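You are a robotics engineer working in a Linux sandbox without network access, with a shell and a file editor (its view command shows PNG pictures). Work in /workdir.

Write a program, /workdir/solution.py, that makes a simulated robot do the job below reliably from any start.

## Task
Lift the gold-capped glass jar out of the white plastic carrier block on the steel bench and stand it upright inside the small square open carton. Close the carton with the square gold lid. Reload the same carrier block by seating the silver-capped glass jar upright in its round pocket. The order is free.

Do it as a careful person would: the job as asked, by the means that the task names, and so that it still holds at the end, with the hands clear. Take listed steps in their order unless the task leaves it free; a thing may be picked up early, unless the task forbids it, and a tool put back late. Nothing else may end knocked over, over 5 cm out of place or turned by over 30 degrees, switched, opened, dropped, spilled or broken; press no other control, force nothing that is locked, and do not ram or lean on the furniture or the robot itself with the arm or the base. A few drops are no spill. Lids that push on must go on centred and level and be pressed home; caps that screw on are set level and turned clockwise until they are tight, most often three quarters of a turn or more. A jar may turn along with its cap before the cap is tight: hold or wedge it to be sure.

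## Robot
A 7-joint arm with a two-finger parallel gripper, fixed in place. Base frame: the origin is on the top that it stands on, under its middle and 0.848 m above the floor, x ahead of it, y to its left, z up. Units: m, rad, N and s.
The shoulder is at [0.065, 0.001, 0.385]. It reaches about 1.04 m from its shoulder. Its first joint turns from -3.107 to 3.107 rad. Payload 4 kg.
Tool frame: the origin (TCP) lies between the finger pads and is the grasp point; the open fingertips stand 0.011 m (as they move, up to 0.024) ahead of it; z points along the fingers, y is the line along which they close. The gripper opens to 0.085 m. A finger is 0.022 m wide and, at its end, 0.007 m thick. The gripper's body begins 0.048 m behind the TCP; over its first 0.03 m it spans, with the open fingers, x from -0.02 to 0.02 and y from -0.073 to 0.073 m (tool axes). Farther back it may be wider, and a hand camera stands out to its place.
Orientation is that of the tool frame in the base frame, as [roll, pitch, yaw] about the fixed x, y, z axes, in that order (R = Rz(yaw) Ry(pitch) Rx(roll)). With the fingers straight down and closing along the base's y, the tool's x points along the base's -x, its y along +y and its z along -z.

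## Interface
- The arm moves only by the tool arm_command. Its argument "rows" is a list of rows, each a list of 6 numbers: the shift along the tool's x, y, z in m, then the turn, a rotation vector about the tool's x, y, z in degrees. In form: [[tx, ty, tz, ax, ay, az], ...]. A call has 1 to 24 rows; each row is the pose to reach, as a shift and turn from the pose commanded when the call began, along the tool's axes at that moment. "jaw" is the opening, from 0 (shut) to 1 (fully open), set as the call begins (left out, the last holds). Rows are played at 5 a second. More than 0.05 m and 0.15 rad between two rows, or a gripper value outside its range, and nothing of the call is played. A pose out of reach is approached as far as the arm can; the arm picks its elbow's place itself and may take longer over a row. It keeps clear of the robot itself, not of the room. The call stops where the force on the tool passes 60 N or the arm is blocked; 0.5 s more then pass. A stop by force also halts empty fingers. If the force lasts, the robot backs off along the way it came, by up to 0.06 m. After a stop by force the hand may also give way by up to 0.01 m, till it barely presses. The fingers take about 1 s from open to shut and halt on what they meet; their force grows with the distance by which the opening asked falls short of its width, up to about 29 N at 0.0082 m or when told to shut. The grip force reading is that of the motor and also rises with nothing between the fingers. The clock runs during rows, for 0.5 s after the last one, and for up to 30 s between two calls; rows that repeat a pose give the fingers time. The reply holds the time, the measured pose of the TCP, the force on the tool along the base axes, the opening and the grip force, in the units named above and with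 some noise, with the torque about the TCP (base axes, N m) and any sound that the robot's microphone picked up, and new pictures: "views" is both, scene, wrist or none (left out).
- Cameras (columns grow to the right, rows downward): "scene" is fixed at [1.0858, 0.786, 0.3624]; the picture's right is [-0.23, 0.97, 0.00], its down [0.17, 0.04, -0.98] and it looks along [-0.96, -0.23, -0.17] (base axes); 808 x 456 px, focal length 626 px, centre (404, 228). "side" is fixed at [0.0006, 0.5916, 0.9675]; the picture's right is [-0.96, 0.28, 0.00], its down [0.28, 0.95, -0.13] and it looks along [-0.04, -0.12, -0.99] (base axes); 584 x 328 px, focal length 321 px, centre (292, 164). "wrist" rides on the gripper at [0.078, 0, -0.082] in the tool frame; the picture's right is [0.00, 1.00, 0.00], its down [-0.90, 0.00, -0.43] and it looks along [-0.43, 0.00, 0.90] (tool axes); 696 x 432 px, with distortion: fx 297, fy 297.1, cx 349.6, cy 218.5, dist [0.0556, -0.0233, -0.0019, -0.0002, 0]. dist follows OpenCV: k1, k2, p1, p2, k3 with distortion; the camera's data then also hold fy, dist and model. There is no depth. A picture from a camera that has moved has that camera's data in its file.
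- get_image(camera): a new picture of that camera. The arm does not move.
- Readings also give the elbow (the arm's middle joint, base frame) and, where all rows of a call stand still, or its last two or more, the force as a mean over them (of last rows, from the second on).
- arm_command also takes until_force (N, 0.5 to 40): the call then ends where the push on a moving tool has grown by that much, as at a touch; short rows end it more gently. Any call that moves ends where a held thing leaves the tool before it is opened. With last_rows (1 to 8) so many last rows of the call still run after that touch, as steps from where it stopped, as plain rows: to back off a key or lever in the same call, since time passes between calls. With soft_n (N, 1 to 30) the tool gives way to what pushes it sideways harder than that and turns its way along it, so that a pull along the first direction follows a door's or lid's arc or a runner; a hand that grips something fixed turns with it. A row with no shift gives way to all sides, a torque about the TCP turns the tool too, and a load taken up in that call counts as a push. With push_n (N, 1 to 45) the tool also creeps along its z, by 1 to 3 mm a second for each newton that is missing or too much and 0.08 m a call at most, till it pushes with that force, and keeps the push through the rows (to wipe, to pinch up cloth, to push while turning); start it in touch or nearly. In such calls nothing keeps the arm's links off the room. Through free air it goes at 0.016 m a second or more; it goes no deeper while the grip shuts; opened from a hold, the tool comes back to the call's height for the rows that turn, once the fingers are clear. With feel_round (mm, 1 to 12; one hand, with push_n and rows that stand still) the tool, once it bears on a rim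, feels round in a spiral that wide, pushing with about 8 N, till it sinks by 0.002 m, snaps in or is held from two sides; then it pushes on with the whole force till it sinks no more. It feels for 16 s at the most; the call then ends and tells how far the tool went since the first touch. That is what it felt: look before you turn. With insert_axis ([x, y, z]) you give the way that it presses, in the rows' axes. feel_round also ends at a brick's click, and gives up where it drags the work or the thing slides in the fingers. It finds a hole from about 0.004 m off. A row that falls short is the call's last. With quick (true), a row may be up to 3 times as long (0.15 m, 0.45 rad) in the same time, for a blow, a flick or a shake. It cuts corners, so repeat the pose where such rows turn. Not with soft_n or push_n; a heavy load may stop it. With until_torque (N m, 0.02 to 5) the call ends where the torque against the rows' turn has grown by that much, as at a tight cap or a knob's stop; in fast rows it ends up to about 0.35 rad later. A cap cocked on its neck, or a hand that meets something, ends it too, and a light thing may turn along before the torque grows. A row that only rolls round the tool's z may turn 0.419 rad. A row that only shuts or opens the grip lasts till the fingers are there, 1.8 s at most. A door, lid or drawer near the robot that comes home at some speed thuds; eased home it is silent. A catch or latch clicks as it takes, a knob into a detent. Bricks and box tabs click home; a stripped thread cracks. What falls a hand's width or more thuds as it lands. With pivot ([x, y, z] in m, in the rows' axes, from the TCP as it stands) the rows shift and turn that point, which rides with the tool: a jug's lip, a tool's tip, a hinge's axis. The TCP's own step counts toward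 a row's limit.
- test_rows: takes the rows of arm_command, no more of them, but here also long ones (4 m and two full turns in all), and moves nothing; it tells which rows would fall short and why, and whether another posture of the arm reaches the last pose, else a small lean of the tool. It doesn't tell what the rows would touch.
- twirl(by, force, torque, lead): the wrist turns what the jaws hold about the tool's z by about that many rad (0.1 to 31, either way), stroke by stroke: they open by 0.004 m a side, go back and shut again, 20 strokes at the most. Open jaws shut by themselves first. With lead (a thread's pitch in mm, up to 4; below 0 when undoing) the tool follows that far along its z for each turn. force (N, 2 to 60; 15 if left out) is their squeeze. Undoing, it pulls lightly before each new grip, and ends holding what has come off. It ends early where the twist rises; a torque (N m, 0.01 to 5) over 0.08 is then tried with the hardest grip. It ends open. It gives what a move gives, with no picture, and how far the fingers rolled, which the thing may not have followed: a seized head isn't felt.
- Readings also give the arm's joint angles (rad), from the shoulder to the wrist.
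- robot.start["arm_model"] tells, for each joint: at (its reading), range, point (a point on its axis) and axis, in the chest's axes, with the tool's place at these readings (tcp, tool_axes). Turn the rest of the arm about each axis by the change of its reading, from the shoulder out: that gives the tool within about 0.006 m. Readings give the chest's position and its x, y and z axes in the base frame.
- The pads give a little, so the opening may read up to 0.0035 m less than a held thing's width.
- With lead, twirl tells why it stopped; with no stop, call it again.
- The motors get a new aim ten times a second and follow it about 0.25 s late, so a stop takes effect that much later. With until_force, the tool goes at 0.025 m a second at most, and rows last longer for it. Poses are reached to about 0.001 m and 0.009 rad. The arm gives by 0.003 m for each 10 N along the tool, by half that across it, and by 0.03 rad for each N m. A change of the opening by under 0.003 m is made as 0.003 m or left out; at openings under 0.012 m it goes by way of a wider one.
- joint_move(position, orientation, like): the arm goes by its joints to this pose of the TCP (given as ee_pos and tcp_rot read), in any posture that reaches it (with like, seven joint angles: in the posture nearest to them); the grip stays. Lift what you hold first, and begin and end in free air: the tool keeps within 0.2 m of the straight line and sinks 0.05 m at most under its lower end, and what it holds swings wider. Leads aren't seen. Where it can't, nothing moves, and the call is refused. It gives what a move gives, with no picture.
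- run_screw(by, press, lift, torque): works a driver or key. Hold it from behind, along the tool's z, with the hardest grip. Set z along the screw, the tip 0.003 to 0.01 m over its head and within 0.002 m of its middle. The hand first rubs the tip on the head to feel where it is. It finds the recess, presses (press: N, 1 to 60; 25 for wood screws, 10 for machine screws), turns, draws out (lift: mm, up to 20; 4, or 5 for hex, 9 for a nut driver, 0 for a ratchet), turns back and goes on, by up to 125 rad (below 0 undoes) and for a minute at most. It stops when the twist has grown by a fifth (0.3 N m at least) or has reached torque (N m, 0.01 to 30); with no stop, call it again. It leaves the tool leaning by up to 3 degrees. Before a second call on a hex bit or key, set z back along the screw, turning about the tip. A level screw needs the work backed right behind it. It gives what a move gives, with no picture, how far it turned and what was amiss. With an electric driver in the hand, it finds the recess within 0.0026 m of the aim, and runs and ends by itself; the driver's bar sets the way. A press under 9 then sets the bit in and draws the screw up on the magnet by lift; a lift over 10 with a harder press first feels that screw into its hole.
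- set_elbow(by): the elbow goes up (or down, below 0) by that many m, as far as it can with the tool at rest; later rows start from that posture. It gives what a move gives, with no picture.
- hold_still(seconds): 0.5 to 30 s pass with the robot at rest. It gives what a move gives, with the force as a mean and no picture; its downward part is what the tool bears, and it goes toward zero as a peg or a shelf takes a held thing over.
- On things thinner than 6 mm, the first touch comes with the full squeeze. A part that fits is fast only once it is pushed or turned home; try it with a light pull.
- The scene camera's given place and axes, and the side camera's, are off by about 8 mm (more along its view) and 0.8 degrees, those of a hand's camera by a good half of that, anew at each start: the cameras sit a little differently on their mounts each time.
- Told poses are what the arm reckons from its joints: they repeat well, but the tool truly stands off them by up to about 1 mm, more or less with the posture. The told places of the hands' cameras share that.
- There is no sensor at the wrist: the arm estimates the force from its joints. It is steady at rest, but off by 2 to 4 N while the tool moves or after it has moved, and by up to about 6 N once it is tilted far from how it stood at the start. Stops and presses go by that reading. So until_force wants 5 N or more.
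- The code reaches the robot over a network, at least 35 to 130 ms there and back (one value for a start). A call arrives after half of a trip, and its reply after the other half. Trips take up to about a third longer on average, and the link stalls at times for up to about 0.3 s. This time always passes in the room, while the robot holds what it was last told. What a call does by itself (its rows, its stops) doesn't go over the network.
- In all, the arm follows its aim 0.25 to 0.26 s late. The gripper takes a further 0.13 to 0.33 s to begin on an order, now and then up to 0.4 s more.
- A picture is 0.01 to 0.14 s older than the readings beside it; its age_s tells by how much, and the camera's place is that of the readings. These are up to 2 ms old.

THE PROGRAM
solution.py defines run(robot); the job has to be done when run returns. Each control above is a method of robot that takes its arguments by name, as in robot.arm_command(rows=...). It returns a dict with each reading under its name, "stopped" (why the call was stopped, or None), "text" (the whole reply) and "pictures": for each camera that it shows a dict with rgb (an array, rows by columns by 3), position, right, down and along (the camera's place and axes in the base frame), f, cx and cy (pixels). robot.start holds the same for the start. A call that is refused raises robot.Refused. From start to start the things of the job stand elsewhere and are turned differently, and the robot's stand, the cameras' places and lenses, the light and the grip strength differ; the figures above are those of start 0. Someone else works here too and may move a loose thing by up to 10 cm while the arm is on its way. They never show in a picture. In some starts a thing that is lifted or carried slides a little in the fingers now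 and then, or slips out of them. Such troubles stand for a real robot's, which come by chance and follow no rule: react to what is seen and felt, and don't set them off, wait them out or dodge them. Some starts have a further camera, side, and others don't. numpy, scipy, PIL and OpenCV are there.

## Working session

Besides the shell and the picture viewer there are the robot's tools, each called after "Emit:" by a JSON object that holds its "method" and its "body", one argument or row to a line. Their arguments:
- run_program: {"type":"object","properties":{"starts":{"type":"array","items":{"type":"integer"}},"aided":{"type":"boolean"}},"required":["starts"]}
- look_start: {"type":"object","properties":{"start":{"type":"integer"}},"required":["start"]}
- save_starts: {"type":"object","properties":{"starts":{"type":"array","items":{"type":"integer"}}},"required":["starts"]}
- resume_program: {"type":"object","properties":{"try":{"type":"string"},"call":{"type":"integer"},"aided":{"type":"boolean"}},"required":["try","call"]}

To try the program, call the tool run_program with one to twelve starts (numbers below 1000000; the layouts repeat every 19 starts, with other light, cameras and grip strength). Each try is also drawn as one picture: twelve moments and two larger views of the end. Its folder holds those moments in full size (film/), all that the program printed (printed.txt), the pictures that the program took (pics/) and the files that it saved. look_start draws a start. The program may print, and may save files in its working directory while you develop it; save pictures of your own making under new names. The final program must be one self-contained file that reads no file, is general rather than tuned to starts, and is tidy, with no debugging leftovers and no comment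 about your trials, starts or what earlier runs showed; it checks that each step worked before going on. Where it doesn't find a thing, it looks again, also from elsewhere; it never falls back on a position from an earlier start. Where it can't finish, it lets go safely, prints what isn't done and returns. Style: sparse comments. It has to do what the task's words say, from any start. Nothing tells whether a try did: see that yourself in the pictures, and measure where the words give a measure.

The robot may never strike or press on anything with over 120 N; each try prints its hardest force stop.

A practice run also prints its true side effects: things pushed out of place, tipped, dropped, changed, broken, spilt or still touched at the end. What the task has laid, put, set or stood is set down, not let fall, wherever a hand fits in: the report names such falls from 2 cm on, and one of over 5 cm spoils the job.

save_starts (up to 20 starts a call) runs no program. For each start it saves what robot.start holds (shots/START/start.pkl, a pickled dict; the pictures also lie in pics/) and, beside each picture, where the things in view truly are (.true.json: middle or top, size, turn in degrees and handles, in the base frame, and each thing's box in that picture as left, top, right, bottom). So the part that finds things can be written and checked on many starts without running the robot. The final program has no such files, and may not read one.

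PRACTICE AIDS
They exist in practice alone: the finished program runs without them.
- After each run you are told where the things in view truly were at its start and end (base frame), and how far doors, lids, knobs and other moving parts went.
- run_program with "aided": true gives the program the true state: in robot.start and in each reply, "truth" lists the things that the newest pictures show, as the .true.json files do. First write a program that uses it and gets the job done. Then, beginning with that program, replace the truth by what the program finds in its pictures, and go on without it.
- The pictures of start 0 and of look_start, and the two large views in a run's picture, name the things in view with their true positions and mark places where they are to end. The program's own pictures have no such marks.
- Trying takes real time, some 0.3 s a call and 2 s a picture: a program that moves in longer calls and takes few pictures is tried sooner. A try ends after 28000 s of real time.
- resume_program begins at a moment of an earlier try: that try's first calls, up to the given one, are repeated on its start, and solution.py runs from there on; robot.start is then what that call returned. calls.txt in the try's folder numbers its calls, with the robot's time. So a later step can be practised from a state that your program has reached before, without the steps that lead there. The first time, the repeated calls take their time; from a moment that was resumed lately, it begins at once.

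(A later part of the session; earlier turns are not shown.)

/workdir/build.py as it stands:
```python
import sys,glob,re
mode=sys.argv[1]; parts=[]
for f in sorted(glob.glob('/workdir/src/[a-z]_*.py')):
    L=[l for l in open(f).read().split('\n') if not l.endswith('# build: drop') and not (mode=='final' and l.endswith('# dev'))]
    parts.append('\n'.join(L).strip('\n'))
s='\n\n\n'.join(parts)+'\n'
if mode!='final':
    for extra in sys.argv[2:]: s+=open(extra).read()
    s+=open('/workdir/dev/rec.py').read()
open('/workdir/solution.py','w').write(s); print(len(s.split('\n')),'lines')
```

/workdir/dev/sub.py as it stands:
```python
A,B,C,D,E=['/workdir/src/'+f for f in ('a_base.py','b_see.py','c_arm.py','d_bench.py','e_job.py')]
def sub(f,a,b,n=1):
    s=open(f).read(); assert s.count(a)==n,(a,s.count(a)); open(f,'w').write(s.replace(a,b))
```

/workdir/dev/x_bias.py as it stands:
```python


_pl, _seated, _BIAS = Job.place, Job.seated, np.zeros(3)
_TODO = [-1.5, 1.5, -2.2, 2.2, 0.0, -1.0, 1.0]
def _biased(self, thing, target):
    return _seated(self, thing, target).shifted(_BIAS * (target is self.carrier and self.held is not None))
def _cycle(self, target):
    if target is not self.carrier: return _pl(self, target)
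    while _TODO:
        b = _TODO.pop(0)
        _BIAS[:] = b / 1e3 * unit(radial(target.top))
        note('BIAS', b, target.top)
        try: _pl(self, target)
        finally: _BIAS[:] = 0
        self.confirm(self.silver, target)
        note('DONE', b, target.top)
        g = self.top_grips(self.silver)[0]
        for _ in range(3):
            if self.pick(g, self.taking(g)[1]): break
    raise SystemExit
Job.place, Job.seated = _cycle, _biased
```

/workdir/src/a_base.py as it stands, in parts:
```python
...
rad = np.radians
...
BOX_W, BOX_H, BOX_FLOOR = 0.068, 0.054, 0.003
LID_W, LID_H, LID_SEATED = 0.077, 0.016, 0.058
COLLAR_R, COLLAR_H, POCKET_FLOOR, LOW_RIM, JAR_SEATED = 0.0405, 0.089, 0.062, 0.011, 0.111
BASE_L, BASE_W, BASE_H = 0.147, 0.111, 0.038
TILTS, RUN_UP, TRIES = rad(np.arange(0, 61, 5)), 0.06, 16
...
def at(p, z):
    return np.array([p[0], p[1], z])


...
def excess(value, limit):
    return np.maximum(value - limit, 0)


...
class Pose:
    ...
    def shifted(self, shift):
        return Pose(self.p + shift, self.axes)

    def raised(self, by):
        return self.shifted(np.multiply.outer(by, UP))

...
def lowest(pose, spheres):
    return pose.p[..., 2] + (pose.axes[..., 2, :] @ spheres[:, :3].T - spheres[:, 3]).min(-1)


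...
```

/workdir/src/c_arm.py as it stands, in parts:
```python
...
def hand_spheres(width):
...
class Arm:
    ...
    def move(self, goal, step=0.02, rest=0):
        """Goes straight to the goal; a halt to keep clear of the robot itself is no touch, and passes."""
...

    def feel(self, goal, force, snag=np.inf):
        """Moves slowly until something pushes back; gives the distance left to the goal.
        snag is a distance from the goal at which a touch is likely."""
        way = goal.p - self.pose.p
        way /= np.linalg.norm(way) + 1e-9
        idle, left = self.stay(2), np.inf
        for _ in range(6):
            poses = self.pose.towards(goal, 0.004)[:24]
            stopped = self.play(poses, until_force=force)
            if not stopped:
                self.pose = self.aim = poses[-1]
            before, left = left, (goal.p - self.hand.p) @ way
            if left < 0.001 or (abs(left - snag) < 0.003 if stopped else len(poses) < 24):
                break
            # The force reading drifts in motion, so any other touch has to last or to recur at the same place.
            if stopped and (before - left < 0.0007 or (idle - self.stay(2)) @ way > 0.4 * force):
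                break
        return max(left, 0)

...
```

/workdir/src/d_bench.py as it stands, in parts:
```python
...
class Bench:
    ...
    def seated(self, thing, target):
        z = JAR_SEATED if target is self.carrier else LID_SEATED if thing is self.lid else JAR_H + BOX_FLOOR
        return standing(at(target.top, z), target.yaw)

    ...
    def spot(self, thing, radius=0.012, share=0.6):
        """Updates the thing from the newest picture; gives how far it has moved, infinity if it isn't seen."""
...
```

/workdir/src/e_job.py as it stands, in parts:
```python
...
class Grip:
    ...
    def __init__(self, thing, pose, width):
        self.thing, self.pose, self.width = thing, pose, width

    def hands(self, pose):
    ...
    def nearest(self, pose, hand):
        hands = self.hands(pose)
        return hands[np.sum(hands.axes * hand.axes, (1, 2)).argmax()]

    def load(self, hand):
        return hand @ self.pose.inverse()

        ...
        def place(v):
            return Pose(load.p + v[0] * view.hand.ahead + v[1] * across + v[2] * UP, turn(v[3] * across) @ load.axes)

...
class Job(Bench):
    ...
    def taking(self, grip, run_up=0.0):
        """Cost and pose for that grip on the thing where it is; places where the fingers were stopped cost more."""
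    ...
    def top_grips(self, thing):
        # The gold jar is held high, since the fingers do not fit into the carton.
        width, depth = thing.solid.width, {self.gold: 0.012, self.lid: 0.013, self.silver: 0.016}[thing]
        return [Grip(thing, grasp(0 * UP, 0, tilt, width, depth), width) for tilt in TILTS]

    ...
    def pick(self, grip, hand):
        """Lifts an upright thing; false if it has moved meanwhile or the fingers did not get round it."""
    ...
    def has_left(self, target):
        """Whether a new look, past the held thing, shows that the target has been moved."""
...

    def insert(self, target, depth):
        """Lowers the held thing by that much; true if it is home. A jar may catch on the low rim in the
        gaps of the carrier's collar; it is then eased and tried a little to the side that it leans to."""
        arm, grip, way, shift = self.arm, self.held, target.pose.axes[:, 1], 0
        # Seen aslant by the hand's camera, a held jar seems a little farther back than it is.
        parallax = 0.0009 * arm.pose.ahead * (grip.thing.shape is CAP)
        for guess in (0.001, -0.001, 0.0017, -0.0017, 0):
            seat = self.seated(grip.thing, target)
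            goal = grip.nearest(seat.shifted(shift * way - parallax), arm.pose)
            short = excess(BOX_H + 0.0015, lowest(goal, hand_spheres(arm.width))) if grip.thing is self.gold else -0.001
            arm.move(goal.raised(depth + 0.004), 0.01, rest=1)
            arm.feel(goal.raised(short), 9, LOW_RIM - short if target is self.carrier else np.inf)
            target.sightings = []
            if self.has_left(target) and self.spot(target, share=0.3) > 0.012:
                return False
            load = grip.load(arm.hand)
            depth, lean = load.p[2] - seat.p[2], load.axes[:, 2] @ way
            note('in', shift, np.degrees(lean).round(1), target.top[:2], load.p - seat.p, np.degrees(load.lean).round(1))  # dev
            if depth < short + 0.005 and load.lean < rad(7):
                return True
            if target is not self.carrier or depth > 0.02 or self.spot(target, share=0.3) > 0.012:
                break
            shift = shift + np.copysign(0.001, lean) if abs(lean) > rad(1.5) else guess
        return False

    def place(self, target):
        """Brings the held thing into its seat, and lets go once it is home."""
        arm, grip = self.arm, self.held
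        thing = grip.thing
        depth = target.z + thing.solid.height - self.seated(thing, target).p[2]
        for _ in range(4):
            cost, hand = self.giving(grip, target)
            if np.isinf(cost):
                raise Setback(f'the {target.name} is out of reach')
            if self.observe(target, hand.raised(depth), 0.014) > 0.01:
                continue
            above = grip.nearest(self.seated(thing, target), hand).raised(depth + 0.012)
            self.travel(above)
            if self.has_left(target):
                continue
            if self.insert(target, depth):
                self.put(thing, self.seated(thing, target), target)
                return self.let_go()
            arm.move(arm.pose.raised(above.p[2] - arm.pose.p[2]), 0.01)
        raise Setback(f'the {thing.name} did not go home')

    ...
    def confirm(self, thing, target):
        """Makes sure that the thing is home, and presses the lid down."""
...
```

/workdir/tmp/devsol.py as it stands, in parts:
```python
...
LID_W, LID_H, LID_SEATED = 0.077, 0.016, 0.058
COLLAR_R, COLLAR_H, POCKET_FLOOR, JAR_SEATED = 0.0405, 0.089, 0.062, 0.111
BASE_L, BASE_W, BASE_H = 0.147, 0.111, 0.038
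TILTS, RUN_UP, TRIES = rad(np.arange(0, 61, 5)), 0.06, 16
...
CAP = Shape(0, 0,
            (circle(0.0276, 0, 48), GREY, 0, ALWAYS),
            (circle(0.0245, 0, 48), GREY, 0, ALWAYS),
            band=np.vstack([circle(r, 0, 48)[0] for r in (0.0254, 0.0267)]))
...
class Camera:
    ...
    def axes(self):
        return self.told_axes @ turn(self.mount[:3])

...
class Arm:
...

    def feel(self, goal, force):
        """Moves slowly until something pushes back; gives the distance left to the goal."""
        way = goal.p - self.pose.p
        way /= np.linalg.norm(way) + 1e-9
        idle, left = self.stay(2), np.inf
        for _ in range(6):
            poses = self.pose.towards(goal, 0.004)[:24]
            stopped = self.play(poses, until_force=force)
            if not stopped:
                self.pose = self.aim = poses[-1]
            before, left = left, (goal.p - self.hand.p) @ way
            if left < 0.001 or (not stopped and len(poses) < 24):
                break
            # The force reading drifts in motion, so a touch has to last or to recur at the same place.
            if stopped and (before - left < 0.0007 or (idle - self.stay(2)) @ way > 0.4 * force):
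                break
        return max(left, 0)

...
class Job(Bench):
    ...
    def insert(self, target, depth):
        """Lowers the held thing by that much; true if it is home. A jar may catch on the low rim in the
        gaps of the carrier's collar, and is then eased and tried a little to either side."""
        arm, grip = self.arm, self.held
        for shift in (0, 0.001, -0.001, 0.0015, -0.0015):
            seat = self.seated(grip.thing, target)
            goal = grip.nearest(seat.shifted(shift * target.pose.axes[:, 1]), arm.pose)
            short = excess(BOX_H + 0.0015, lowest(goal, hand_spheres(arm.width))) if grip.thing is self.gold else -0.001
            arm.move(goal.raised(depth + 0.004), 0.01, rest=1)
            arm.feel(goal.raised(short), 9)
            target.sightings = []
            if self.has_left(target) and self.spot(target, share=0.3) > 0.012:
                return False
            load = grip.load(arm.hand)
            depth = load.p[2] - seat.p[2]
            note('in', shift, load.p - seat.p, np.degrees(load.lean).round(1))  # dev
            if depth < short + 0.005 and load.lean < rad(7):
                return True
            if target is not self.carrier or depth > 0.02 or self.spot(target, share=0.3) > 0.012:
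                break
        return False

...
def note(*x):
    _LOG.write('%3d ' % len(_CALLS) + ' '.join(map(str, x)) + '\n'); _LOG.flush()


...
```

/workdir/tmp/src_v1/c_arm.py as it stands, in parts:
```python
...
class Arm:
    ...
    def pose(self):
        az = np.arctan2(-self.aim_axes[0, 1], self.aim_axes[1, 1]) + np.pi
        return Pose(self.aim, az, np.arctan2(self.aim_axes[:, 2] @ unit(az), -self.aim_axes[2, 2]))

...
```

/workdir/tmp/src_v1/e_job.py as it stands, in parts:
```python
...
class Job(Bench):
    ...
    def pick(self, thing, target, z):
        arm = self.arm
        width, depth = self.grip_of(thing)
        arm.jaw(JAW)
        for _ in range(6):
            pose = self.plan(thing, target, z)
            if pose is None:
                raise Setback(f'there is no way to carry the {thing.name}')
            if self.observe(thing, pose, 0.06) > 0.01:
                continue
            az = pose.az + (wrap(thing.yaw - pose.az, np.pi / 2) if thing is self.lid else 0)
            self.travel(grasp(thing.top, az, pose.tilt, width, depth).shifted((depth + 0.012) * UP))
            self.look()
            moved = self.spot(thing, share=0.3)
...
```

```bash
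cd /workdir && for s in 423 407 5004; do echo == $s; grep -E "BIAS|DONE|SETBACK|^ *[0-9]+ in " runs/058_start$s/log.txt | sed 's/  */ /g' | cut -c1-90; done
```

```text
== 423
 79 in 0 0.0 [-0.0196 0.7622] [ 0. -0.0008 0.0132] 0.2
100 BIAS -1.5 [0.0231 0.5 0.089 ]
111 in 0 3.0 [0.0223 0.5005] [0.0001 0.0055 0.0144] 3.0
115 in 0.001 5.6 [0.0223 0.4996] [-0.0003 -0.0014 0.0114] 5.6
119 in 0.002 2.0 [0.021 0.492] [0.0002 0.0019 0.0112] 2.0
123 in 0.003 -0.0 [0.0206 0.4923] [0.0003 0.0012 0.0021] 0.5
128 DONE -1.5 [0.0207 0.4906 0.089 ]
141 BIAS 1.5 [0.0207 0.4906 0.089 ]
149 in 0 -0.1 [0.0204 0.4906] [ 0.0004 -0.0015 0.0002] 0.1
156 DONE 1.5 [0.0198 0.4913 0.089 ]
169 BIAS -2.2 [0.0198 0.4913 0.089 ]
177 in 0 -1.4 [0.02 0.4911] [-0.0003 -0.0006 0.0117] 1.5
181 in 0.001 -0.1 [0.0192 0.4878] [-0.0002 -0.0021 0.011 ] 0.2
185 in -0.001 -7.1 [0.0186 0.4834] [-0.0001 0.0022 0.0083] 7.2
189 in -0.002 -0.1 [0.0186 0.4789] [0.0001 0.0007 0.0112] 0.1
193 in -0.0017 -6.8 [0.019 0.4797] [-0.0001 0.0027 0.0102] 6.8
202 in 0 -0.2 [0.019 0.4772] [0.0001 0.0001 0.0102] 0.4
206 in 0.001 13.7 [0.019 0.4761] [-0.0004 0.0019 0.0074] 13.9
210 in 0.002 -1.9 [0.0192 0.472 ] [-0.0006 -0.0007 0.0095] 1.9
224 in 0 0.2 [0.0192 0.473 ] [ 0.0006 -0.0006 0. ] 0.3
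234 DONE -2.2 [0.0194 0.4724 0.089 ]
247 BIAS 2.2 [0.0194 0.4724 0.089 ]
255 in 0 0.1 [0.0194 0.4725] [ 0.0005 -0.0013 -0.0003] 0.1
262 DONE 2.2 [0.0188 0.4735 0.089 ]
275 BIAS 0.0 [0.0188 0.4735 0.089 ]
283 in 0 -0.0 [0.0192 0.4738] [ 0.0005 -0.0007 -0. ] 0.0
290 DONE 0.0 [0.0187 0.4734 0.089 ]
303 BIAS -1.0 [0.0187 0.4734 0.089 ]
311 in 0 -0.0 [0.0191 0.4735] [ 0.0003 -0.0003 0. ] 0.0
318 DONE -1.0 [0.0191 0.4731 0.089 ]
331 BIAS 1.0 [0.0191 0.4731 0.089 ]
339 in 0 0.2 [0.019 0.4735] [ 0.0005 -0.001 -0.0004] 0.2
346 DONE 1.0 [0.0187 0.4736 0.089 ]
== 407
 83 in 0 -0.2 [0.038 0.8725] [-0.0003 -0.0005 0.0133] 0.2
104 BIAS -1.5 [0.0267 0.5531 0.089 ]
117 in 0 20.7 [0.0271 0.5507] [0.0003 0.0071 0.0002] 21.2
121 in 0.001 -10.6 [0.0263 0.5503] [ 0.0005 -0.0045 0.0059] 10.6
125 in 0.0 1.6 [0.026 0.5522] [0.0006 0.0029 0.0125] 1.6
129 in 0.001 2.1 [0.0257 0.5513] [-0. -0. 0.0109] 2.1
133 in 0.002 7.5 [0.0248 0.549 ] [0.0002 0.0019 0.0096] 7.5
142 in 0 -0.4 [0.0231 0.5443] [ 0.0008 -0.0006 0.0103] 0.4
146 in 0.001 0.4 [0.0223 0.5424] [-0.0004 -0.0006 0.0099] 0.4
152 in -0.001 -0.3 [0.0208 0.5391] [-0.0001 -0.0016 0.0012] 0.3
157 DONE -1.5 [0.0196 0.5346 0.089 ]
171 BIAS 1.5 [0.0196 0.5346 0.089 ]
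179 in 0 0.1 [0.0207 0.534 ] [-0. -0.0014 0.0107] 0.1
183 in 0.001 0.1 [0.0202 0.5346] [ 0.0001 -0.0021 0.0001] 0.1
191 DONE 1.5 [0.0199 0.5337 0.089 ]
204 BIAS -2.2 [0.0199 0.5337 0.089 ]
212 in 0 -7.0 [0.0208 0.5343] [-0.0004 0.004 0.0093] 7.1
216 in -0.001 0.2 [0.0205 0.5325] [-0.0002 0.0007 -0.0002] 0.3
221 DONE -2.2 [0.0202 0.5315 0.089 ]
234 BIAS 2.2 [0.0202 0.5315 0.089 ]
242 in 0 -0.3 [0.0212 0.5321] [-0.0002 -0.002 0.0104] 0.3
246 in 0.001 -0.1 [0.0207 0.5326] [-0. -0.0025 0.0107] 0.2
250 in -0.001 8.1 [0.0187 0.5421] [-0.001 -0.0006 0.0096] 8.1
254 in 0.0 0.1 [0.0187 0.5421] [ 0.0006 -0.0011 0.0094] 0.1
258 in -0.0017 1.8 [0.019 0.5458] [-0.0003 0.0006 0.0091] 1.8
267 in 0 -0.2 [0.0187 0.5512] [-0.0003 -0.0012 0.01 ] 0.3
271 in 0.001 -2.2 [0.0184 0.5558] [ 0.0004 -0.0021 0.0069] 2.2
279 in 0.0 -8.0 [0.019 0.5637] [-0.0002 -0.0003 0.0053] 8.0
283 in -0.001 -0.7 [0.0191 0.5738] [-0. -0.0037 0.0075] 0.7
289 in -0.0017 -6.9 [0.0203 0.5793] [-0.0011 0.0033 0.009 ] 6.9
304 in 0 -0.1 [0.0202 0.5888] [ 0.0034 -0.0032 0.015 ] 0.3
310 in 0.001 -0.2 [0.016 0.5928] [0.0009 0.0005 0.015 ] 0.3
316 in -0.001 0.4 [0.0129 0.5947] [ 0.0006 -0.0016 0.0153] 0.4
322 in 0.0017 -0.6 [0.0096 0.5983] [0.0004 0.0021 0.0154] 0.8
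328 in -0.0017 -0.1 [0.007 0.6021] [ 0.0007 -0.0015 -0.0008] 0.1
338 DONE 2.2 [0.0071 0.6012 0.089 ]
352 BIAS 0.0 [0.0071 0.6012 0.089 ]
360 in 0 -0.0 [0.0075 0.6019] [ 0.0001 -0.0004 -0.0001] 0.0
367 DONE 0.0 [0.0071 0.6015 0.089 ]
380 BIAS -1.0 [0.0071 0.6015 0.089 ]
388 in 0 -0.2 [0.0078 0.6022] [ 0.0001 -0.0002 -0. ] 0.2
395 DONE -1.0 [0.0071 0.6012 0.089 ]
408 BIAS 1.0 [0.0071 0.6012 0.089 ]
416 in 0 0.0 [0.0075 0.6022] [ 0.0001 -0.0008 -0.0001] 0.0
423 DONE 1.0 [0.0071 0.6026 0.089 ]
== 5004
 79 in 0 -0.0 [0.04 0.5834] [ 0.0002 -0.0008 0.0097] 0.1
101 BIAS -1.5 [0.0242 0.4512 0.089 ]
108 SETBACK the arm did not get there
176 BIAS 1.5 [0.0242 0.4512 0.089 ]
188 in 0 0.2 [0.0249 0.4516] [-0.0002 -0.0019 0.0107] 0.2
192 in 0.001 -0.1 [0.0246 0.4513] [0.0002 0.0004 0.0108] 0.2
196 in -0.001 0.2 [0.0247 0.4538] [ 0.0002 -0.0022 -0.0002] 0.4
204 DONE 1.5 [0.0253 0.4542 0.089 ]
217 BIAS -2.2 [0.0253 0.4542 0.089 ]
225 in 0 -0.4 [0.0247 0.4546] [ 0.0001 -0.0003 0.0114] 0.4
229 in 0.001 0.6 [0.0244 0.4528] [-0.0005 0.0038 0.0126] 0.6
233 in -0.001 7.7 [0.0239 0.4498] [ 0.0004 -0.004 0.0088] 7.7
237 in 0.0 5.0 [0.024 0.4394] [ 0. -0.0008 0.0108] 5.1
241 in 0.001 1.8 [0.0237 0.4346] [0.0003 0.0023 0.0127] 1.8
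254 in 0 14.4 [0.0231 0.4322] [0.001 0.0013 0.014 ] 14.5
258 in 0.001 -0.1 [0.0239 0.4265] [0.0001 0.0006 0.0008] 0.5
272 DONE -2.2 [0.0245 0.4273 0.089 ]
285 BIAS 2.2 [0.0245 0.4273 0.089 ]
293 in 0 0.9 [0.0247 0.4273] [ 0.0002 -0.0025 0.0113] 0.9
297 in 0.001 -0.2 [0.0243 0.427 ] [-0.0001 0.0009 0.0109] 0.2
301 in -0.001 0.2 [0.0236 0.431 ] [ 0.0007 -0.0032 0.0109] 0.3
305 in 0.0017 -0.0 [0.0238 0.431 ] [-0.0005 0.001 0.0108] 0.1
309 in -0.0017 0.2 [0.0227 0.4353] [ 0.0004 -0.0035 0.0105] 0.2
318 in 0 -2.0 [0.0229 0.4356] [-0.0002 -0.0016 0.0099] 2.0
322 in -0.001 0.4 [0.0227 0.4384] [ 0.0005 -0.0025 0.011 ] 0.5
326 in -0.001 0.3 [0.0225 0.4385] [ 0.0003 -0.0019 0.0104] 0.3
330 in 0.0017 -0.2 [0.0219 0.4393] [-0.0005 0.0012 0.0103] 0.3
334 in -0.0017 0.3 [0.0208 0.4442] [ 0.0004 -0.0033 0.0104] 0.3
344 in 0 -1.6 [0.0206 0.4446] [-0.0003 -0.0017 0.0186] 1.6
348 in -0.001 -0.0 [0.0206 0.4444] [ 0.0001 -0.0023 0.0101] 0.2
352 in -0.001 0.1 [0.0207 0.446 ] [ 0.0001 -0.0012 0.0101] 0.2
356 in 0.0017 -0.1 [0.0207 0.4488] [-0.0004 0.0009 0.0097] 0.3
360 in -0.0017 0.3 [0.0202 0.4536] [ 0.0003 -0.0036 0.0098] 0.3
371 in 0 0.4 [0.0201 0.4544] [ 0.0001 -0.0011 0.0168] 0.4
377 in 0.001 0.0 [0.0202 0.4539] [-0.0003 -0.0003 0.0185] 0.0
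381 in -0.001 -1.4 [0.0202 0.4541] [ 0.0002 -0.0034 0.0093] 1.4
385 in 0.0017 -0.3 [0.0202 0.4552] [-0.0006 0.0017 0.0098] 0.3
389 in -0.0017 0.5 [0.0193 0.461 ] [ 0.0006 -0.003 0.0099] 0.5
390 SETBACK the silver-capped jar did not go home
455 BIAS 0.0 [0.0195 0.4615 0.089 ]
456 SETBACK it slipped out of the fingers
514 SETBACK it slipped out of the fingers
572 BIAS -1.0 [0.0195 0.4615 0.089 ]
584 in 0 0.2 [0.0195 0.4616] [ 0.0003 -0.0008 -0.0001] 0.2
591 DONE -1.0 [0.0196 0.4605 0.089 ]
604 BIAS 1.0 [0.0196 0.4605 0.089 ]
612 in 0 0.0 [0.0197 0.4607] [ 0.0003 -0.0011 0.0001] 0.0
620 DONE 1.0 [0.02 0.4613 0.089 ]
```

```bash
cd /workdir && python3 - <<'EOF'
import pickle, numpy as np
np.set_printoptions(precision=4,suppress=True,linewidth=200)
for run,rngs in (('058_start5004',[(289,327)]),):
    s,c=pickle.load(open(f'runs/{run}/calls.pkl','rb'))
    for a,b in rngs:
        for i in range(a-1,b):
            n,k,o=c[i]
            t={x['name']:x for x in o.get('truth',[])}
            p=t.get('jar puck',{}); j=t.get('silver-capped cream jar',{})
            print(' ',i+1,len(k.get('rows',[])),k.get('until_force',''),'S' if o.get('stopped') else ' ',o['ee_pos'],np.round(np.degrees(o['tcp_rot']),1),o['force'],p.get('centre'),p.get('tilt'),j.get('centre'),j.get('tilt'))
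EOF
```

```text
  289 2    [0.0247, 0.4288, 0.1547] [179.8  -3.6  92.1] [-0.8, 0.0, 0.1] [0.025, 0.425, 0.044] 0 [0.025, 0.429, 0.122] 4
  290 4    [0.0237, 0.4283, 0.1457] [179.3   0.7  92.2] [0.8, 1.3, -2.0] [0.025, 0.425, 0.044] 0 [0.024, 0.426, 0.113] 1
  291 2    [0.0237, 0.4283, 0.1459] [179.3   0.6  92.2] [0.8, 1.2, -2.0] [0.025, 0.425, 0.044] 0 [0.024, 0.426, 0.113] 1
  292 8 9 S [0.0243, 0.4281, 0.1266] [179.8   0.8  91.7] [-1.1, 1.9, 0.7] [0.025, 0.426, 0.044] 0 [0.025, 0.426, 0.094] 0
  293 2    [0.0243, 0.4281, 0.1266] [179.8   0.8  91.7] [-1.0, 1.9, 0.4] [0.025, 0.426, 0.044] 0 [0.025, 0.426, 0.094] 0
  294 2    [0.0234, 0.4306, 0.1311] [179.4   0.3  92.2] [2.6, -2.2, -2.1] [0.024, 0.426, 0.044] 0 [0.024, 0.429, 0.098] 0
  295 2    [0.0233, 0.4306, 0.1311] [179.4   0.3  92.2] [2.7, -2.4, -1.9] [0.024, 0.426, 0.044] 0 [0.024, 0.429, 0.098] 0
  296 5 9 S [0.0236, 0.4312, 0.1262] [179.6  -0.1  92.2] [0.5, -0.6, 0.2] [0.024, 0.429, 0.044] 0 [0.024, 0.43, 0.093] 1
  297 2    [0.0236, 0.4311, 0.1262] [179.6  -0.2  92.2] [0.3, -0.3, 0.4] [0.024, 0.429, 0.044] 0 [0.024, 0.43, 0.093] 1
  298 2    [0.0232, 0.432, 0.1301] [179.6  -0.1  92.2] [0.5, 0.0, -2.2] [0.024, 0.429, 0.044] 0 [0.023, 0.431, 0.097] 1
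  299 2    [0.0233, 0.4319, 0.13] [179.6  -0.1  92.2] [0.5, 0.1, -2.2] [0.024, 0.429, 0.044] 0 [0.024, 0.43, 0.097] 1
  300 4 9 S [0.0237, 0.431, 0.1262] [179.6  -0.1  92.1] [-0.2, 0.1, 1.0] [0.024, 0.429, 0.044] 0 [0.024, 0.43, 0.093] 1
  301 2    [0.0237, 0.4311, 0.1262] [179.5   0.1  92.1] [0.5, -1.4, 1.8] [0.024, 0.429, 0.044] 0 [0.024, 0.43, 0.093] 1
  302 2    [0.0228, 0.4357, 0.1304] [179.5   0.   92.1] [2.7, -2.2, -1.0] [0.023, 0.432, 0.044] 0 [0.023, 0.434, 0.098] 1
  303 2    [0.0228, 0.4358, 0.1304] [179.5   0.1  92.1] [2.8, -2.1, -1.2] [0.023, 0.432, 0.044] 0 [0.023, 0.434, 0.098] 1
  304 4 9 S [0.0223, 0.4352, 0.126] [179.6  -0.1  92.2] [0.6, -0.2, 0.1] [0.023, 0.434, 0.044] 0 [0.023, 0.434, 0.093] 1
  305 2    [0.0227, 0.4353, 0.1261] [179.7  -0.1  92.2] [-1.4, -0.3, 0.3] [0.023, 0.434, 0.044] 0 [0.023, 0.434, 0.093] 1
  306 2    [0.0227, 0.437, 0.1305] [179.6  -0.2  92.2] [-0.8, 0.4, -2.2] [0.023, 0.434, 0.044] 0 [0.023, 0.436, 0.097] 1
  307 2    [0.0227, 0.4367, 0.1303] [179.6  -0.1  92.2] [-0.8, 0.3, -2.3] [0.023, 0.434, 0.044] 0 [0.023, 0.435, 0.097] 1
  308 4 9 S [0.0224, 0.4349, 0.1257] [179.6  -0.1  92.1] [1.9, -0.6, -0.4] [0.023, 0.434, 0.044] 0 [0.023, 0.434, 0.093] 2
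  309 2    [0.0225, 0.4351, 0.1258] [179.6   0.1  92.2] [1.2, -2.2, 0.7] [0.023, 0.434, 0.044] 0 [0.023, 0.434, 0.093] 2
  310 3    [0.0228, 0.4362, 0.1546] [179.6  -0.1  92.1] [0.4, -0.6, -2.3] [0.023, 0.434, 0.044] 0 [0.023, 0.435, 0.122] 2
  311 7    [0.0243, 0.3798, 0.1772] [179.6  -0.1  92.1] [1.5, 0.7, -2.3] [0.023, 0.434, 0.044] 0 [0.025, 0.378, 0.144] 2
  312 2    [0.0243, 0.3799, 0.177] [179.6  -0.1  92.1] [1.5, 0.7, -2.3] [0.023, 0.434, 0.044] 0 [0.025, 0.379, 0.144] 2
  313 7    [0.0218, 0.4389, 0.1539] [179.6  -0.1  92.2] [0.0, 0.4, -0.9] [0.023, 0.434, 0.044] 0 [0.022, 0.438, 0.121] 2
  314 2    [0.0219, 0.4388, 0.1541] [179.6  -0.1  92.2] [0.0, 0.4, -0.9] [0.023, 0.434, 0.044] 0 [0.022, 0.438, 0.121] 2
  315 2    [0.0222, 0.4386, 0.1461] [179.6  -0.1  92.1] [-1.1, -0.4, -0.4] [0.023, 0.434, 0.044] 0 [0.023, 0.437, 0.113] 2
  316 2    [0.0222, 0.4387, 0.1463] [179.6  -0.1  92.1] [-1.1, -0.4, -0.4] [0.023, 0.434, 0.044] 0 [0.023, 0.437, 0.113] 2
  317 8 9 S [0.0223, 0.4372, 0.1247] [179.6  -0.1  92.1] [0.9, 1.9, -1.2] [0.023, 0.437, 0.044] 0 [0.023, 0.436, 0.092] 2
  318 2    [0.0219, 0.4378, 0.1254] [179.6   0.   92.1] [1.0, -0.1, -0.7] [0.023, 0.437, 0.044] 0 [0.022, 0.437, 0.093] 2
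  319 3    [0.0225, 0.441, 0.1303] [179.8   1.8  91.6] [0.9, -0.1, -2.2] [0.023, 0.437, 0.044] 0 [0.023, 0.439, 0.097] 0
  320 2    [0.0225, 0.4408, 0.1303] [179.8   1.8  91.6] [0.8, -0.1, -2.2] [0.023, 0.437, 0.044] 0 [0.023, 0.439, 0.097] 0
  321 4 9 S [0.0223, 0.4398, 0.1265] [179.5   2.4  92.1] [1.0, -1.1, 1.4] [0.023, 0.437, 0.044] 0 [0.023, 0.437, 0.093] 0
  322 2    [0.0223, 0.4398, 0.1265] [179.5   2.4  92.1] [1.0, -1.1, 1.4] [0.023, 0.437, 0.044] 0 [0.023, 0.437, 0.093] 0
  323 2    [0.0212, 0.4416, 0.1301] [179.7   2.   92.1] [-0.1, 0.4, -1.9] [0.023, 0.437, 0.044] 0 [0.022, 0.439, 0.097] 1
  324 2    [0.0212, 0.4415, 0.1299] [179.7   2.   92.1] [-0.2, 0.9, -2.2] [0.023, 0.437, 0.044] 0 [0.022, 0.439, 0.097] 1
  325 5 9 S [0.0221, 0.4404, 0.1259] [179.7   2.   92.1] [0.4, -0.2, 0.6] [0.022, 0.438, 0.044] 0 [0.022, 0.438, 0.093] 1
  326 2    [0.022, 0.4406, 0.1259] [179.6   2.2  92.1] [1.0, -1.3, 1.3] [0.022, 0.438, 0.044] 0 [0.022, 0.438, 0.093] 1
  327 2    [0.0215, 0.4437, 0.1304] [179.7   1.9  92.6] [1.3, -2.8, -0.9] [0.022, 0.439, 0.044] 0 [0.022, 0.442, 0.097] 1
```

```bash
cd /workdir/dev && python3 - <<'EOF'
from sub import *
sub(C, '''    def feel(self, goal, force, snag=np.inf):
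        """Moves slowly until something pushes back; gives the distance left to the goal.
        snag is a distance from the goal at which a touch is likely."""''','''    def feel(self, goal, force):
        """Moves slowly until something pushes back; gives the distance left to the goal."""''')
sub(C,  '''            if left < 0.001 or (abs(left - snag) < 0.003 if stopped else len(poses) < 24):
                break
            # The force reading drifts in motion, so any other touch has to last or to recur at the same place.
''','''            if left < 0.001 or (not stopped and len(poses) < 24):
                break
            # The force reading drifts in motion, so a touch has to last or to recur at the same place.
''')
sub(E, '''            arm.feel(goal.raised(short), 9, LOW_RIM - short if target is self.carrier else np.inf)
''','''            arm.feel(goal.raised(short), 9)
''')
sub(A, '''COLLAR_R, COLLAR_H, POCKET_FLOOR, LOW_RIM, JAR_SEATED = 0.0405, 0.089, 0.062, 0.011, 0.111
''','''COLLAR_R, COLLAR_H, POCKET_FLOOR, JAR_SEATED = 0.0405, 0.089, 0.062, 0.111
''')
EOF
sed -e 's/unit(radial(target.top))/unit(radial(target.top) + np.pi \/ 2)/' -e 's/^_TODO = .*/_TODO = [-1.5, 1.5, -2.2, 2.2, -3.0, 3.0]/' x_bias.py > x_bias2.py; cd .. && python3 build.py dev dev/x_bias2.py
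```

```text
1692 lines
```

Emit:
{"method": "run_program", "body": {
  "starts": [423,407],
  "aided": true
}}

```text
start 423: the program ran to its end; ended at 670 s after 481 calls; force stops 0; side effects: stock jar/cap is still touched; picture: runs/059_start423/film.png
truly, at the start (base frame, m): gold-capped cream jar middle [0.025, 0.5, 0.083], turned -90.0 degrees; gift box top [-0.018, 0.762, 0.003], turned 155.0 degrees; carton lid middle [0.209, 0.721, 0.008], turned -112.0 degrees; jar carton middle [-0.018, 0.762, 0.027], turned 155.0 degrees; silver-capped cream jar middle [0.21, 0.54, 0.021], turned -90.0 degrees; puck top [0.025, 0.5, 0.062], turned -90.0 degrees; jar cap middle [0.025, 0.5, 0.1], turned -90.0 degrees; jar puck middle [0.025, 0.5, 0.044], turned -90.0 degrees
truly, at the end (base frame, m): gift box top [-0.018, 0.762, 0.003], turned 155.0 degrees; carton lid middle [0.209, 0.721, 0.008], turned -112.0 degrees; jar carton middle [-0.018, 0.762, 0.027], turned 155.0 degrees; silver-capped cream jar middle [0.042, 0.526, 0.123], turned -86.0 degrees; puck top [0.042, 0.525, 0.062], turned -95.0 degrees; jar cap middle [0.042, 0.526, 0.141], turned -86.0 degrees; jar puck middle [0.042, 0.525, 0.044], turned -95.0 degrees; jar cap middle [-0.02, 0.761, 0.042], turned -84.0 degrees; check scale tare button middle [0.179, 0.29, 0.019], slid to -0.0 (shut 0.0, open 0.002); check scale middle [0.265, 0.345, 0.009], turned -90.0 degrees; inner plug middle [0.364, 0.543, 0.007], turned -90.0 degrees; inner plug middle [0.364, 0.607, 0.007], turned -90.0 degrees; inner plug middle [0.364, 0.672, 0.007], turned -90.0 degrees; outfeed start button middle [0.205, 0.18, 0.068], slid to -0.0 (shut 0.0, open 0.003); closure tray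 middle [0.4, 0.64, 0.006], turned -90.0 degrees; inner plug middle [0.364, 0.736, 0.007], turned -90.0 degrees
truly, parts that move: press lever turns from 0 (shut) to 90 (open) degrees: -0 at the start, -0 to -0 on the way, -0 at the end; press ram slides from 0 (shut) to 56 (open) mm: -0 at the start, -0 to -0 on the way, -0 at the end; check scale tare button slides from 0 (shut) to 2 (open) mm: -0 at the start, -0 to -0 on the way, -0 at the end; outfeed start button slides from 0 (shut) to 3 (open) mm: -0 at the start, -0 to -0 on the way, -0 at the end; capper button slides from 0 (shut) to 3 (open) mm: -0 at the start, -0 to -0 on the way, -0 at the end; outfeed stop button slides from 0 (shut) to 3 (open) mm: -0 at the start, -0 to -0 on the way, -0 at the end; counter reset button slides from 0 (shut) to 3 (open) mm: -0 at the start, -0 to -0 on the way, -0 at the end; gripper lift switch turns from 0 (shut) to 90 (open) degrees: 0 at the start, 0 to 0 on the way, 0 at the end

start 407: the program ran to its end; ended at 553 s after 370 calls; force stops 0; side effects: stock jar/cap is still touched; picture: runs/059_start407/film.png
truly, at the start (base frame, m): gold-capped cream jar middle [0.025, 0.55, 0.083], turned -90.0 degrees; gift box top [0.04, 0.872, 0.003], turned 63.0 degrees; carton lid middle [0.19, 0.883, 0.008], turned 22.0 degrees; jar carton middle [0.04, 0.872, 0.027], turned 63.0 degrees; silver-capped cream jar middle [0.21, 0.59, 0.021], turned -90.0 degrees; puck top [0.025, 0.55, 0.062], turned -90.0 degrees; jar cap middle [0.025, 0.55, 0.1], turned -90.0 degrees; check scale tare button middle [0.179, 0.34, 0.019], slid to -0.0 (shut 0.0, open 0.002); jar cap middle [0.21, 0.59, 0.038], turned -90.0 degrees; jar puck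 middle [0.025, 0.55, 0.044], turned -90.0 degrees; outfeed start button middle [0.205, 0.23, 0.068], slid to -0.0 (shut 0.0, open 0.003); check scale middle [0.265, 0.395, 0.009], turned -90.0 degrees; press ram middle [0.46, 0.41, 0.185], slid to -0.0 (shut 0.0, open 0.056); capper button middle [0.29, 0.235, 0.068], slid to -0.0 (shut 0.0, open 0.003); outfeed stop button middle [0.205, 0.17, 0.068], slid to -0.0 (shut 0.0, open 0.003); counter reset button middle [0.29, 0.175, 0.068], slid to -0.0 (shut 0.0, open 0.003)
truly, at the end (base frame, m): gift box top [0.041, 0.875, 0.003], turned 63.0 degrees; carton lid middle [0.19, 0.883, 0.008], turned 22.0 degrees; jar carton middle [0.041, 0.875, 0.027], turned 63.0 degrees; silver-capped cream jar middle [0.017, 0.534, 0.123], turned -85.0 degrees; puck top [0.017, 0.534, 0.062], turned -93.0 degrees; jar cap middle [0.017, 0.534, 0.14], turned -85.0 degrees; jar puck middle [0.017, 0.534, 0.044], turned -93.0 degrees; packing drawer middle [0.052, 0.57, -0.11], slid to 0.0 (shut 0.0, open 0.34); check scale tare button middle [0.179, 0.34, 0.019], slid to -0.0 (shut 0.0, open 0.002); check scale middle [0.265, 0.395, 0.009], turned -90.0 degrees; jar cap middle [0.041, 0.877, 0.042], turned -86.0 degrees; outfeed start button middle [0.205, 0.23, 0.068], slid to -0.0 (shut 0.0, open 0.003); inner plug middle [0.364, 0.593, 0.007], turned -90.0 degrees; inner plug middle [0.364, 0.657, 0.007], turned -90.0 degrees; capper button middle [0.29, 0.235, 0.068], slid to -0.0 (shut 0.0, open 0.003); outfeed stop button middle [0.205, 0.17, 0.068], slid to -0.0 (shut 0.0, open 0.003)
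truly, parts that move: check scale tare button slides from 0 (shut) to 2 (open) mm: -0 at the start, -0 to -0 on the way, -0 at the end; outfeed start button slides from 0 (shut) to 3 (open) mm: -0 at the start, -0 to -0 on the way, -0 at the end; press ram slides from 0 (shut) to 56 (open) mm: -0 at the start, -0 to -0 on the way, -0 at the end; capper button slides from 0 (shut) to 3 (open) mm: -0 at the start, -0 to -0 on the way, -0 at the end; outfeed stop button slides from 0 (shut) to 3 (open) mm: -0 at the start, -0 to -0 on the way, -0 at the end; counter reset button slides from 0 (shut) to 3 (open) mm: -0 at the start, -0 to -0 on the way, -0 at the end; packing drawer slides from 0 (shut) to 340 (open) mm: 0 at the start, 0 to 0 on the way, 0 at the end; seals drawer slides from 0 (shut) to 340 (open) mm: 0 at the start, 0 to 0 on the way, 0 at the end
```

```bash
cd /workdir && for s in 423 407; do echo == $s; grep -E "BIAS|DONE|SETBACK|^ *[0-9]+ in " runs/059_start$s/log.txt | sed 's/  */ /g' | cut -c1-90; done
```

```text
== 423
 80 in 0 0.1 [-0.0198 0.7626] [-0. -0.0006 0.015 ] 0.1
101 BIAS -1.5 [0.0231 0.5002 0.089 ]
116 in 0 0.0 [0.0213 0.5007] [ 0.0002 -0.0008 -0.0001] 0.1
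123 DONE -1.5 [0.0221 0.5009 0.089 ]
136 BIAS 1.5 [0.0221 0.5009 0.089 ]
148 in 0 7.2 [0.0222 0.501 ] [0.0007 0.0011 0.01 ] 7.2
154 in 0.001 10.7 [0.0206 0.4986] [-0.0002 0.0014 0.0087] 10.8
162 in 0.002 -2.1 [0.0181 0.4963] [-0.0001 0.0017 0.0013] 2.1
167 DONE 1.5 [0.0152 0.5 0.089 ]
180 BIAS -2.2 [0.0152 0.5 0.089 ]
190 in 0 0.1 [0.0154 0.5003] [ 0.0003 -0.0007 0.0018] 0.3
197 DONE -2.2 [0.0167 0.4999 0.089 ]
210 BIAS 2.2 [0.0167 0.4999 0.089 ]
220 in 0 -0.3 [0.0167 0.5003] [ 0.0008 -0.0004 0.0119] 0.3
228 in 0.001 -7.8 [0.0131 0.4898] [ 0.0002 -0.0031 0.01 ] 7.9
236 in 0.0 -4.0 [0.0131 0.4898] [-0.0001 0.0001 0.0112] 4.0
246 in -0.001 -14.7 [0.0065 0.4797] [-0.0008 -0.0003 0.0037] 15.0
250 in -0.002 -0.0 [0.0065 0.4798] [0.0009 0.0015 0.0008] 0.2
257 DONE 2.2 [0.0029 0.4811 0.089 ]
270 BIAS -3.0 [0.0029 0.4811 0.089 ]
280 in 0 0.0 [0.0028 0.481 ] [-0.0013 -0.0015 0.0097] 0.4
286 in 0.001 0.2 [0.0072 0.483 ] [ 0.0006 -0.0014 0.009 ] 0.5
292 in -0.001 0.0 [0.0095 0.486 ] [0.0003 0.0003 0.0093] 0.2
298 in 0.0017 0.0 [0.0095 0.486 ] [ 0. -0.0029 0.0094] 0.2
306 in -0.0017 3.2 [0.0145 0.4923] [0.0006 0.0016 0.0077] 3.3
317 in 0 -0.3 [0.0146 0.4927] [-0.0002 -0.001 0.0086] 0.3
323 in 0.001 -0.0 [0.0188 0.4971] [ 0.0001 -0.0015 0.0084] 0.2
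329 in -0.001 0.2 [0.0216 0.5003] [-0. -0.0001 0.0086] 0.3
335 in 0.0017 -0.0 [0.0216 0.5003] [-0.0003 -0.0024 0.0084] 0.1
341 in -0.0017 0.1 [0.027 0.5056] [0.0006 0.0013 0.0087] 0.1
352 in 0 0.2 [0.027 0.5058] [-0.0005 -0.0014 0.0084] 0.4
358 in 0.001 -0.1 [0.0289 0.5076] [-0.0008 -0.0022 0.0081] 0.1
364 in -0.001 -0.1 [0.0342 0.5113] [0.0005 0. 0.0083] 0.2
370 in 0.0017 0.0 [0.0371 0.5125] [ 0.0005 -0.0026 0.0083] 0.0
376 in -0.0017 -0.2 [0.0401 0.5169] [0.0004 0.0012 0.0084] 0.2
387 in 0 0.1 [0.0401 0.517 ] [-0.0009 -0.001 0.0082] 0.3
393 in 0.001 0.0 [0.0453 0.5215] [ 0.0008 -0.0016 0.0082] 0.0
399 in -0.001 -0.1 [0.0477 0.5252] [-0.0001 0.0002 0.0083] 0.2
405 in 0.0017 -0.0 [0.0505 0.5268] [ 0.0004 -0.0019 0.0082] 0.1
411 in -0.0017 0.0 [0.054 0.5313] [ 0.0006 0.001 -0.0008] 0.1
418 DONE -3.0 [0.0541 0.5311 0.089 ]
431 BIAS 3.0 [0.0541 0.5311 0.089 ]
443 in 0 -7.3 [0.0541 0.5315] [0.0002 0.0013 0.0106] 7.5
449 in -0.001 -6.8 [0.0513 0.5288] [-0.0005 0.0009 0.0102] 6.9
459 in -0.002 -11.0 [0.0473 0.5265] [0.0006 0.0069 0.0053] 11.1
463 in -0.003 -0.2 [0.0445 0.5266] [0. 0.0022 0.0019] 0.2
468 DONE 3.0 [0.0412 0.5263 0.089 ]
== 407
 83 in 0 -0.3 [0.0384 0.8723] [-0.0003 -0.0014 0.0132] 0.3
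104 BIAS -1.5 [0.0266 0.5527 0.089 ]
117 in 0 -0.2 [0.0267 0.55 ] [-0.0008 -0.0005 0.0107] 0.2
122 in 0.001 -0.1 [0.0262 0.5502] [-0.0005 -0.0002 0.0107] 0.2
126 in -0.001 -0.0 [0.026 0.5501] [-0.0002 -0.0012 0.0002] 0.1
133 DONE -1.5 [0.0263 0.5488 0.089 ]
146 BIAS 1.5 [0.0263 0.5488 0.089 ]
158 in 0 8.1 [0.0268 0.5497] [0.0005 0.001 0.0097] 8.1
162 in 0.001 0.4 [0.025 0.5472] [ 0.0004 -0.0005 0.0001] 0.4
167 DONE 1.5 [0.0235 0.5468 0.089 ]
180 BIAS -2.2 [0.0235 0.5468 0.089 ]
190 in 0 0.0 [0.0244 0.5471] [-0.0014 -0.001 0.0109] 0.2
196 in 0.001 -0.1 [0.024 0.5471] [ 0.0001 -0.0004 0.0107] 0.1
202 in -0.001 -0.3 [0.0281 0.5481] [ 0.001 -0.0019 -0. ] 0.3
210 DONE -2.2 [0.0285 0.5472 0.089 ]
223 BIAS 2.2 [0.0285 0.5472 0.089 ]
235 in 0 -7.0 [0.0265 0.5455] [0.0002 0. 0.0096] 7.0
241 in -0.001 -5.8 [0.023 0.544] [-0.0003 0.0011 0.01 ] 5.9
251 in -0.002 -11.7 [0.0187 0.5408] [-0.0002 0.0006 0.0021] 11.8
255 in -0.003 2.1 [0.0159 0.5436] [-0. 0.0018 0.001 ] 2.1
260 DONE 2.2 [0.0167 0.5437 0.089 ]
273 BIAS -3.0 [0.0167 0.5437 0.089 ]
283 in 0 0.1 [0.0172 0.5446] [-0.0011 -0.001 0.0114] 0.3
289 in 0.001 -0.2 [0.0199 0.5451] [ 0.0004 -0.0015 0.0105] 0.2
295 in -0.001 0.0 [0.0227 0.5464] [0.0007 0.0004 0.0106] 0.1
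303 in 0.0017 -0.5 [0.0251 0.5453] [ 0.0002 -0.0026 0. ] 0.6
311 DONE -3.0 [0.0252 0.5442 0.089 ]
324 BIAS 3.0 [0.0252 0.5442 0.089 ]
336 in 0 -7.2 [0.0227 0.5422] [0.0002 0.0011 0.0104] 7.3
348 in -0.001 -12.4 [0.0189 0.5351] [-0.0005 0.0008 0.0049] 12.7
352 in -0.002 -0.3 [0.0152 0.5332] [ 0.0001 -0.0002 0.0013] 0.3
357 DONE 3.0 [0.0154 0.5335 0.089 ]
```

```bash
cd /workdir/dev && python3 - <<'EOF'
from sub import *
import re
sub(C, '''    def feel(self, goal, force):''','''    def feel(self, goal, force, pushes=6):''')
sub(C, '''        for _ in range(6):
            poses = self.pose''','''        for _ in range(pushes):
            poses = self.pose''')
s=open(E).read()
a=s.index('    def insert('); b=s.index('    def place(self, target)')
s=s[:a]+'''    def insert(self, target, depth):
        """Lowers the held thing by that much; true if it is home. A jar that catches in the carrier's tight pocket
        leans towards the middle and drags the carrier after it; both tell how to aim better."""
        arm, grip, probe = self.arm, self.held, 0.001 * target.pose.axes[:, 1]
        # Seen aslant by the hand's camera, a held jar seems a little farther back than it is.
        parallax = 0.0009 * arm.pose.ahead * (grip.thing.shape is CAP)
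        for _ in range(5):
            seat = self.seated(grip.thing, target)
            goal = grip.nearest(seat.shifted(grip.aim_off - parallax), arm.pose)
            short = excess(BOX_H + 0.0015, lowest(goal, hand_spheres(arm.width))) if grip.thing is self.gold else -0.001
            arm.move(goal.raised(depth + 0.004), 0.01, rest=1)
            arm.feel(goal.raised(short), 9, 2 if target is self.carrier else 6)
            target.sightings = []
            if self.has_left(target) and self.spot(target, share=0.3) > 0.02:
                return False
            load = grip.load(arm.hand)
            depth = load.p[2] - seat.p[2]
            note('in', (grip.aim_off[:2] * 1e3).round(1), seat.p[:2], (load.axes[:2, 2] * 57).round(), ((load.p - seat.p) * 1e3).round(1))  # dev
            if depth < short + 0.005 and load.lean < rad(7):
                return True
            if target is not self.carrier or depth > 0.025 or self.spot(target, share=0.3) > 0.02:
                break
            hint = at(np.clip(0.012 * load.axes[:, 2] - 0.4 * (target.top - seat.p), -0.001, 0.001), 0)
            if np.linalg.norm(hint) < 0.0005:
                hint, probe = probe, -1.5 * probe
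            grip.aim_off = np.clip(grip.aim_off + hint, -0.003, 0.003)
        return False

'''+s[b:]
open(E,'w').write(s)
sub(E, '''        self.thing, self.pose, self.width = thing, pose, width
''','''        self.thing, self.pose, self.width, self.aim_off = thing, pose, width, np.zeros(3)
''')
EOF
cat > x_bias3.py <<'EOF'


_pl, _seated, _BIAS = Job.place, Job.seated, np.zeros(3)
_TODO = [(0, -1.5), (2.2, 0), (0, 2.2), (-2.2, 0), (0, -2.2), (1.5, 1.5), (-1.5, -1.5), (0, 1.5), (0, 0)]
def _biased(self, thing, target):
    return _seated(self, thing, target).shifted(_BIAS * (target is self.carrier and self.held is not None))
def _cycle(self, target):
    if target is not self.carrier: return _pl(self, target)
    while _TODO:
        b = _TODO.pop(0)
        _BIAS[:2] = np.array(b) / 1e3
        self.held.aim_off = _BIAS.copy() * 0
        note('BIAS', b, target.top); was = target.top
        try: _pl(self, target)
        finally: _BIAS[:] = 0
        self.confirm(self.silver, target)
        note('DONE', b, ((target.top - was) * 1e3).round())
        if not _TODO: break
        g = self.top_grips(self.silver)[0]
        for _ in range(3):
            if self.pick(g, self.taking(g)[1]): break
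    raise SystemExit
Job.place, Job.seated = _cycle, _biased
EOF
grep -n "self.spot(target, share=0.3)" ../src/e_job.py | cut -c1-120
```

```text
181:            if self.has_left(target) and self.spot(target, share=0.3) > 0.02:
188:            if target is not self.carrier or depth > 0.025 or self.spot(target, share=0.3) > 0.02:
```

```bash
cd /workdir/dev && python3 - <<'EOF'
from sub import *
sub(E, '''self.has_left(target) and self.spot(target, share=0.3) > 0.02:''','''self.has_left(target) and np.isinf(self.spot(target, 0.015, 0.3)):''')
sub(E, '''depth > 0.025 or self.spot(target, share=0.3) > 0.02:''','''depth > 0.02 or np.isinf(self.spot(target, 0.015, 0.3)):''')
EOF
cat > x_bias3.py <<'EOF'


_pl = Job.place
_TODO = [(0, -1.5), (2.2, 0), (0, 2.2), (-2.2, 0), (0, -2.2), (1.5, 1.5), (-1.5, -1.5), (0, 1.5), (0, 0)]
def _cycle(self, target):
    if target is not self.carrier: return _pl(self, target)
    while _TODO:
        b = _TODO.pop(0)
        self.held.aim_off = np.array([*b, 0]) / 1e3
        note('BIAS', b, target.top); was = target.top
        _pl(self, target)
        self.confirm(self.silver, target)
        note('DONE', b, ((target.top - was) * 1e3).round())
        if not _TODO: break
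        g = self.top_grips(self.silver)[0]
        for _ in range(3):
            if self.pick(g, self.taking(g)[1]): break
    raise SystemExit
Job.place = _cycle
EOF
cd .. && python3 build.py dev dev/x_bias3.py
```

```text
1693 lines
```

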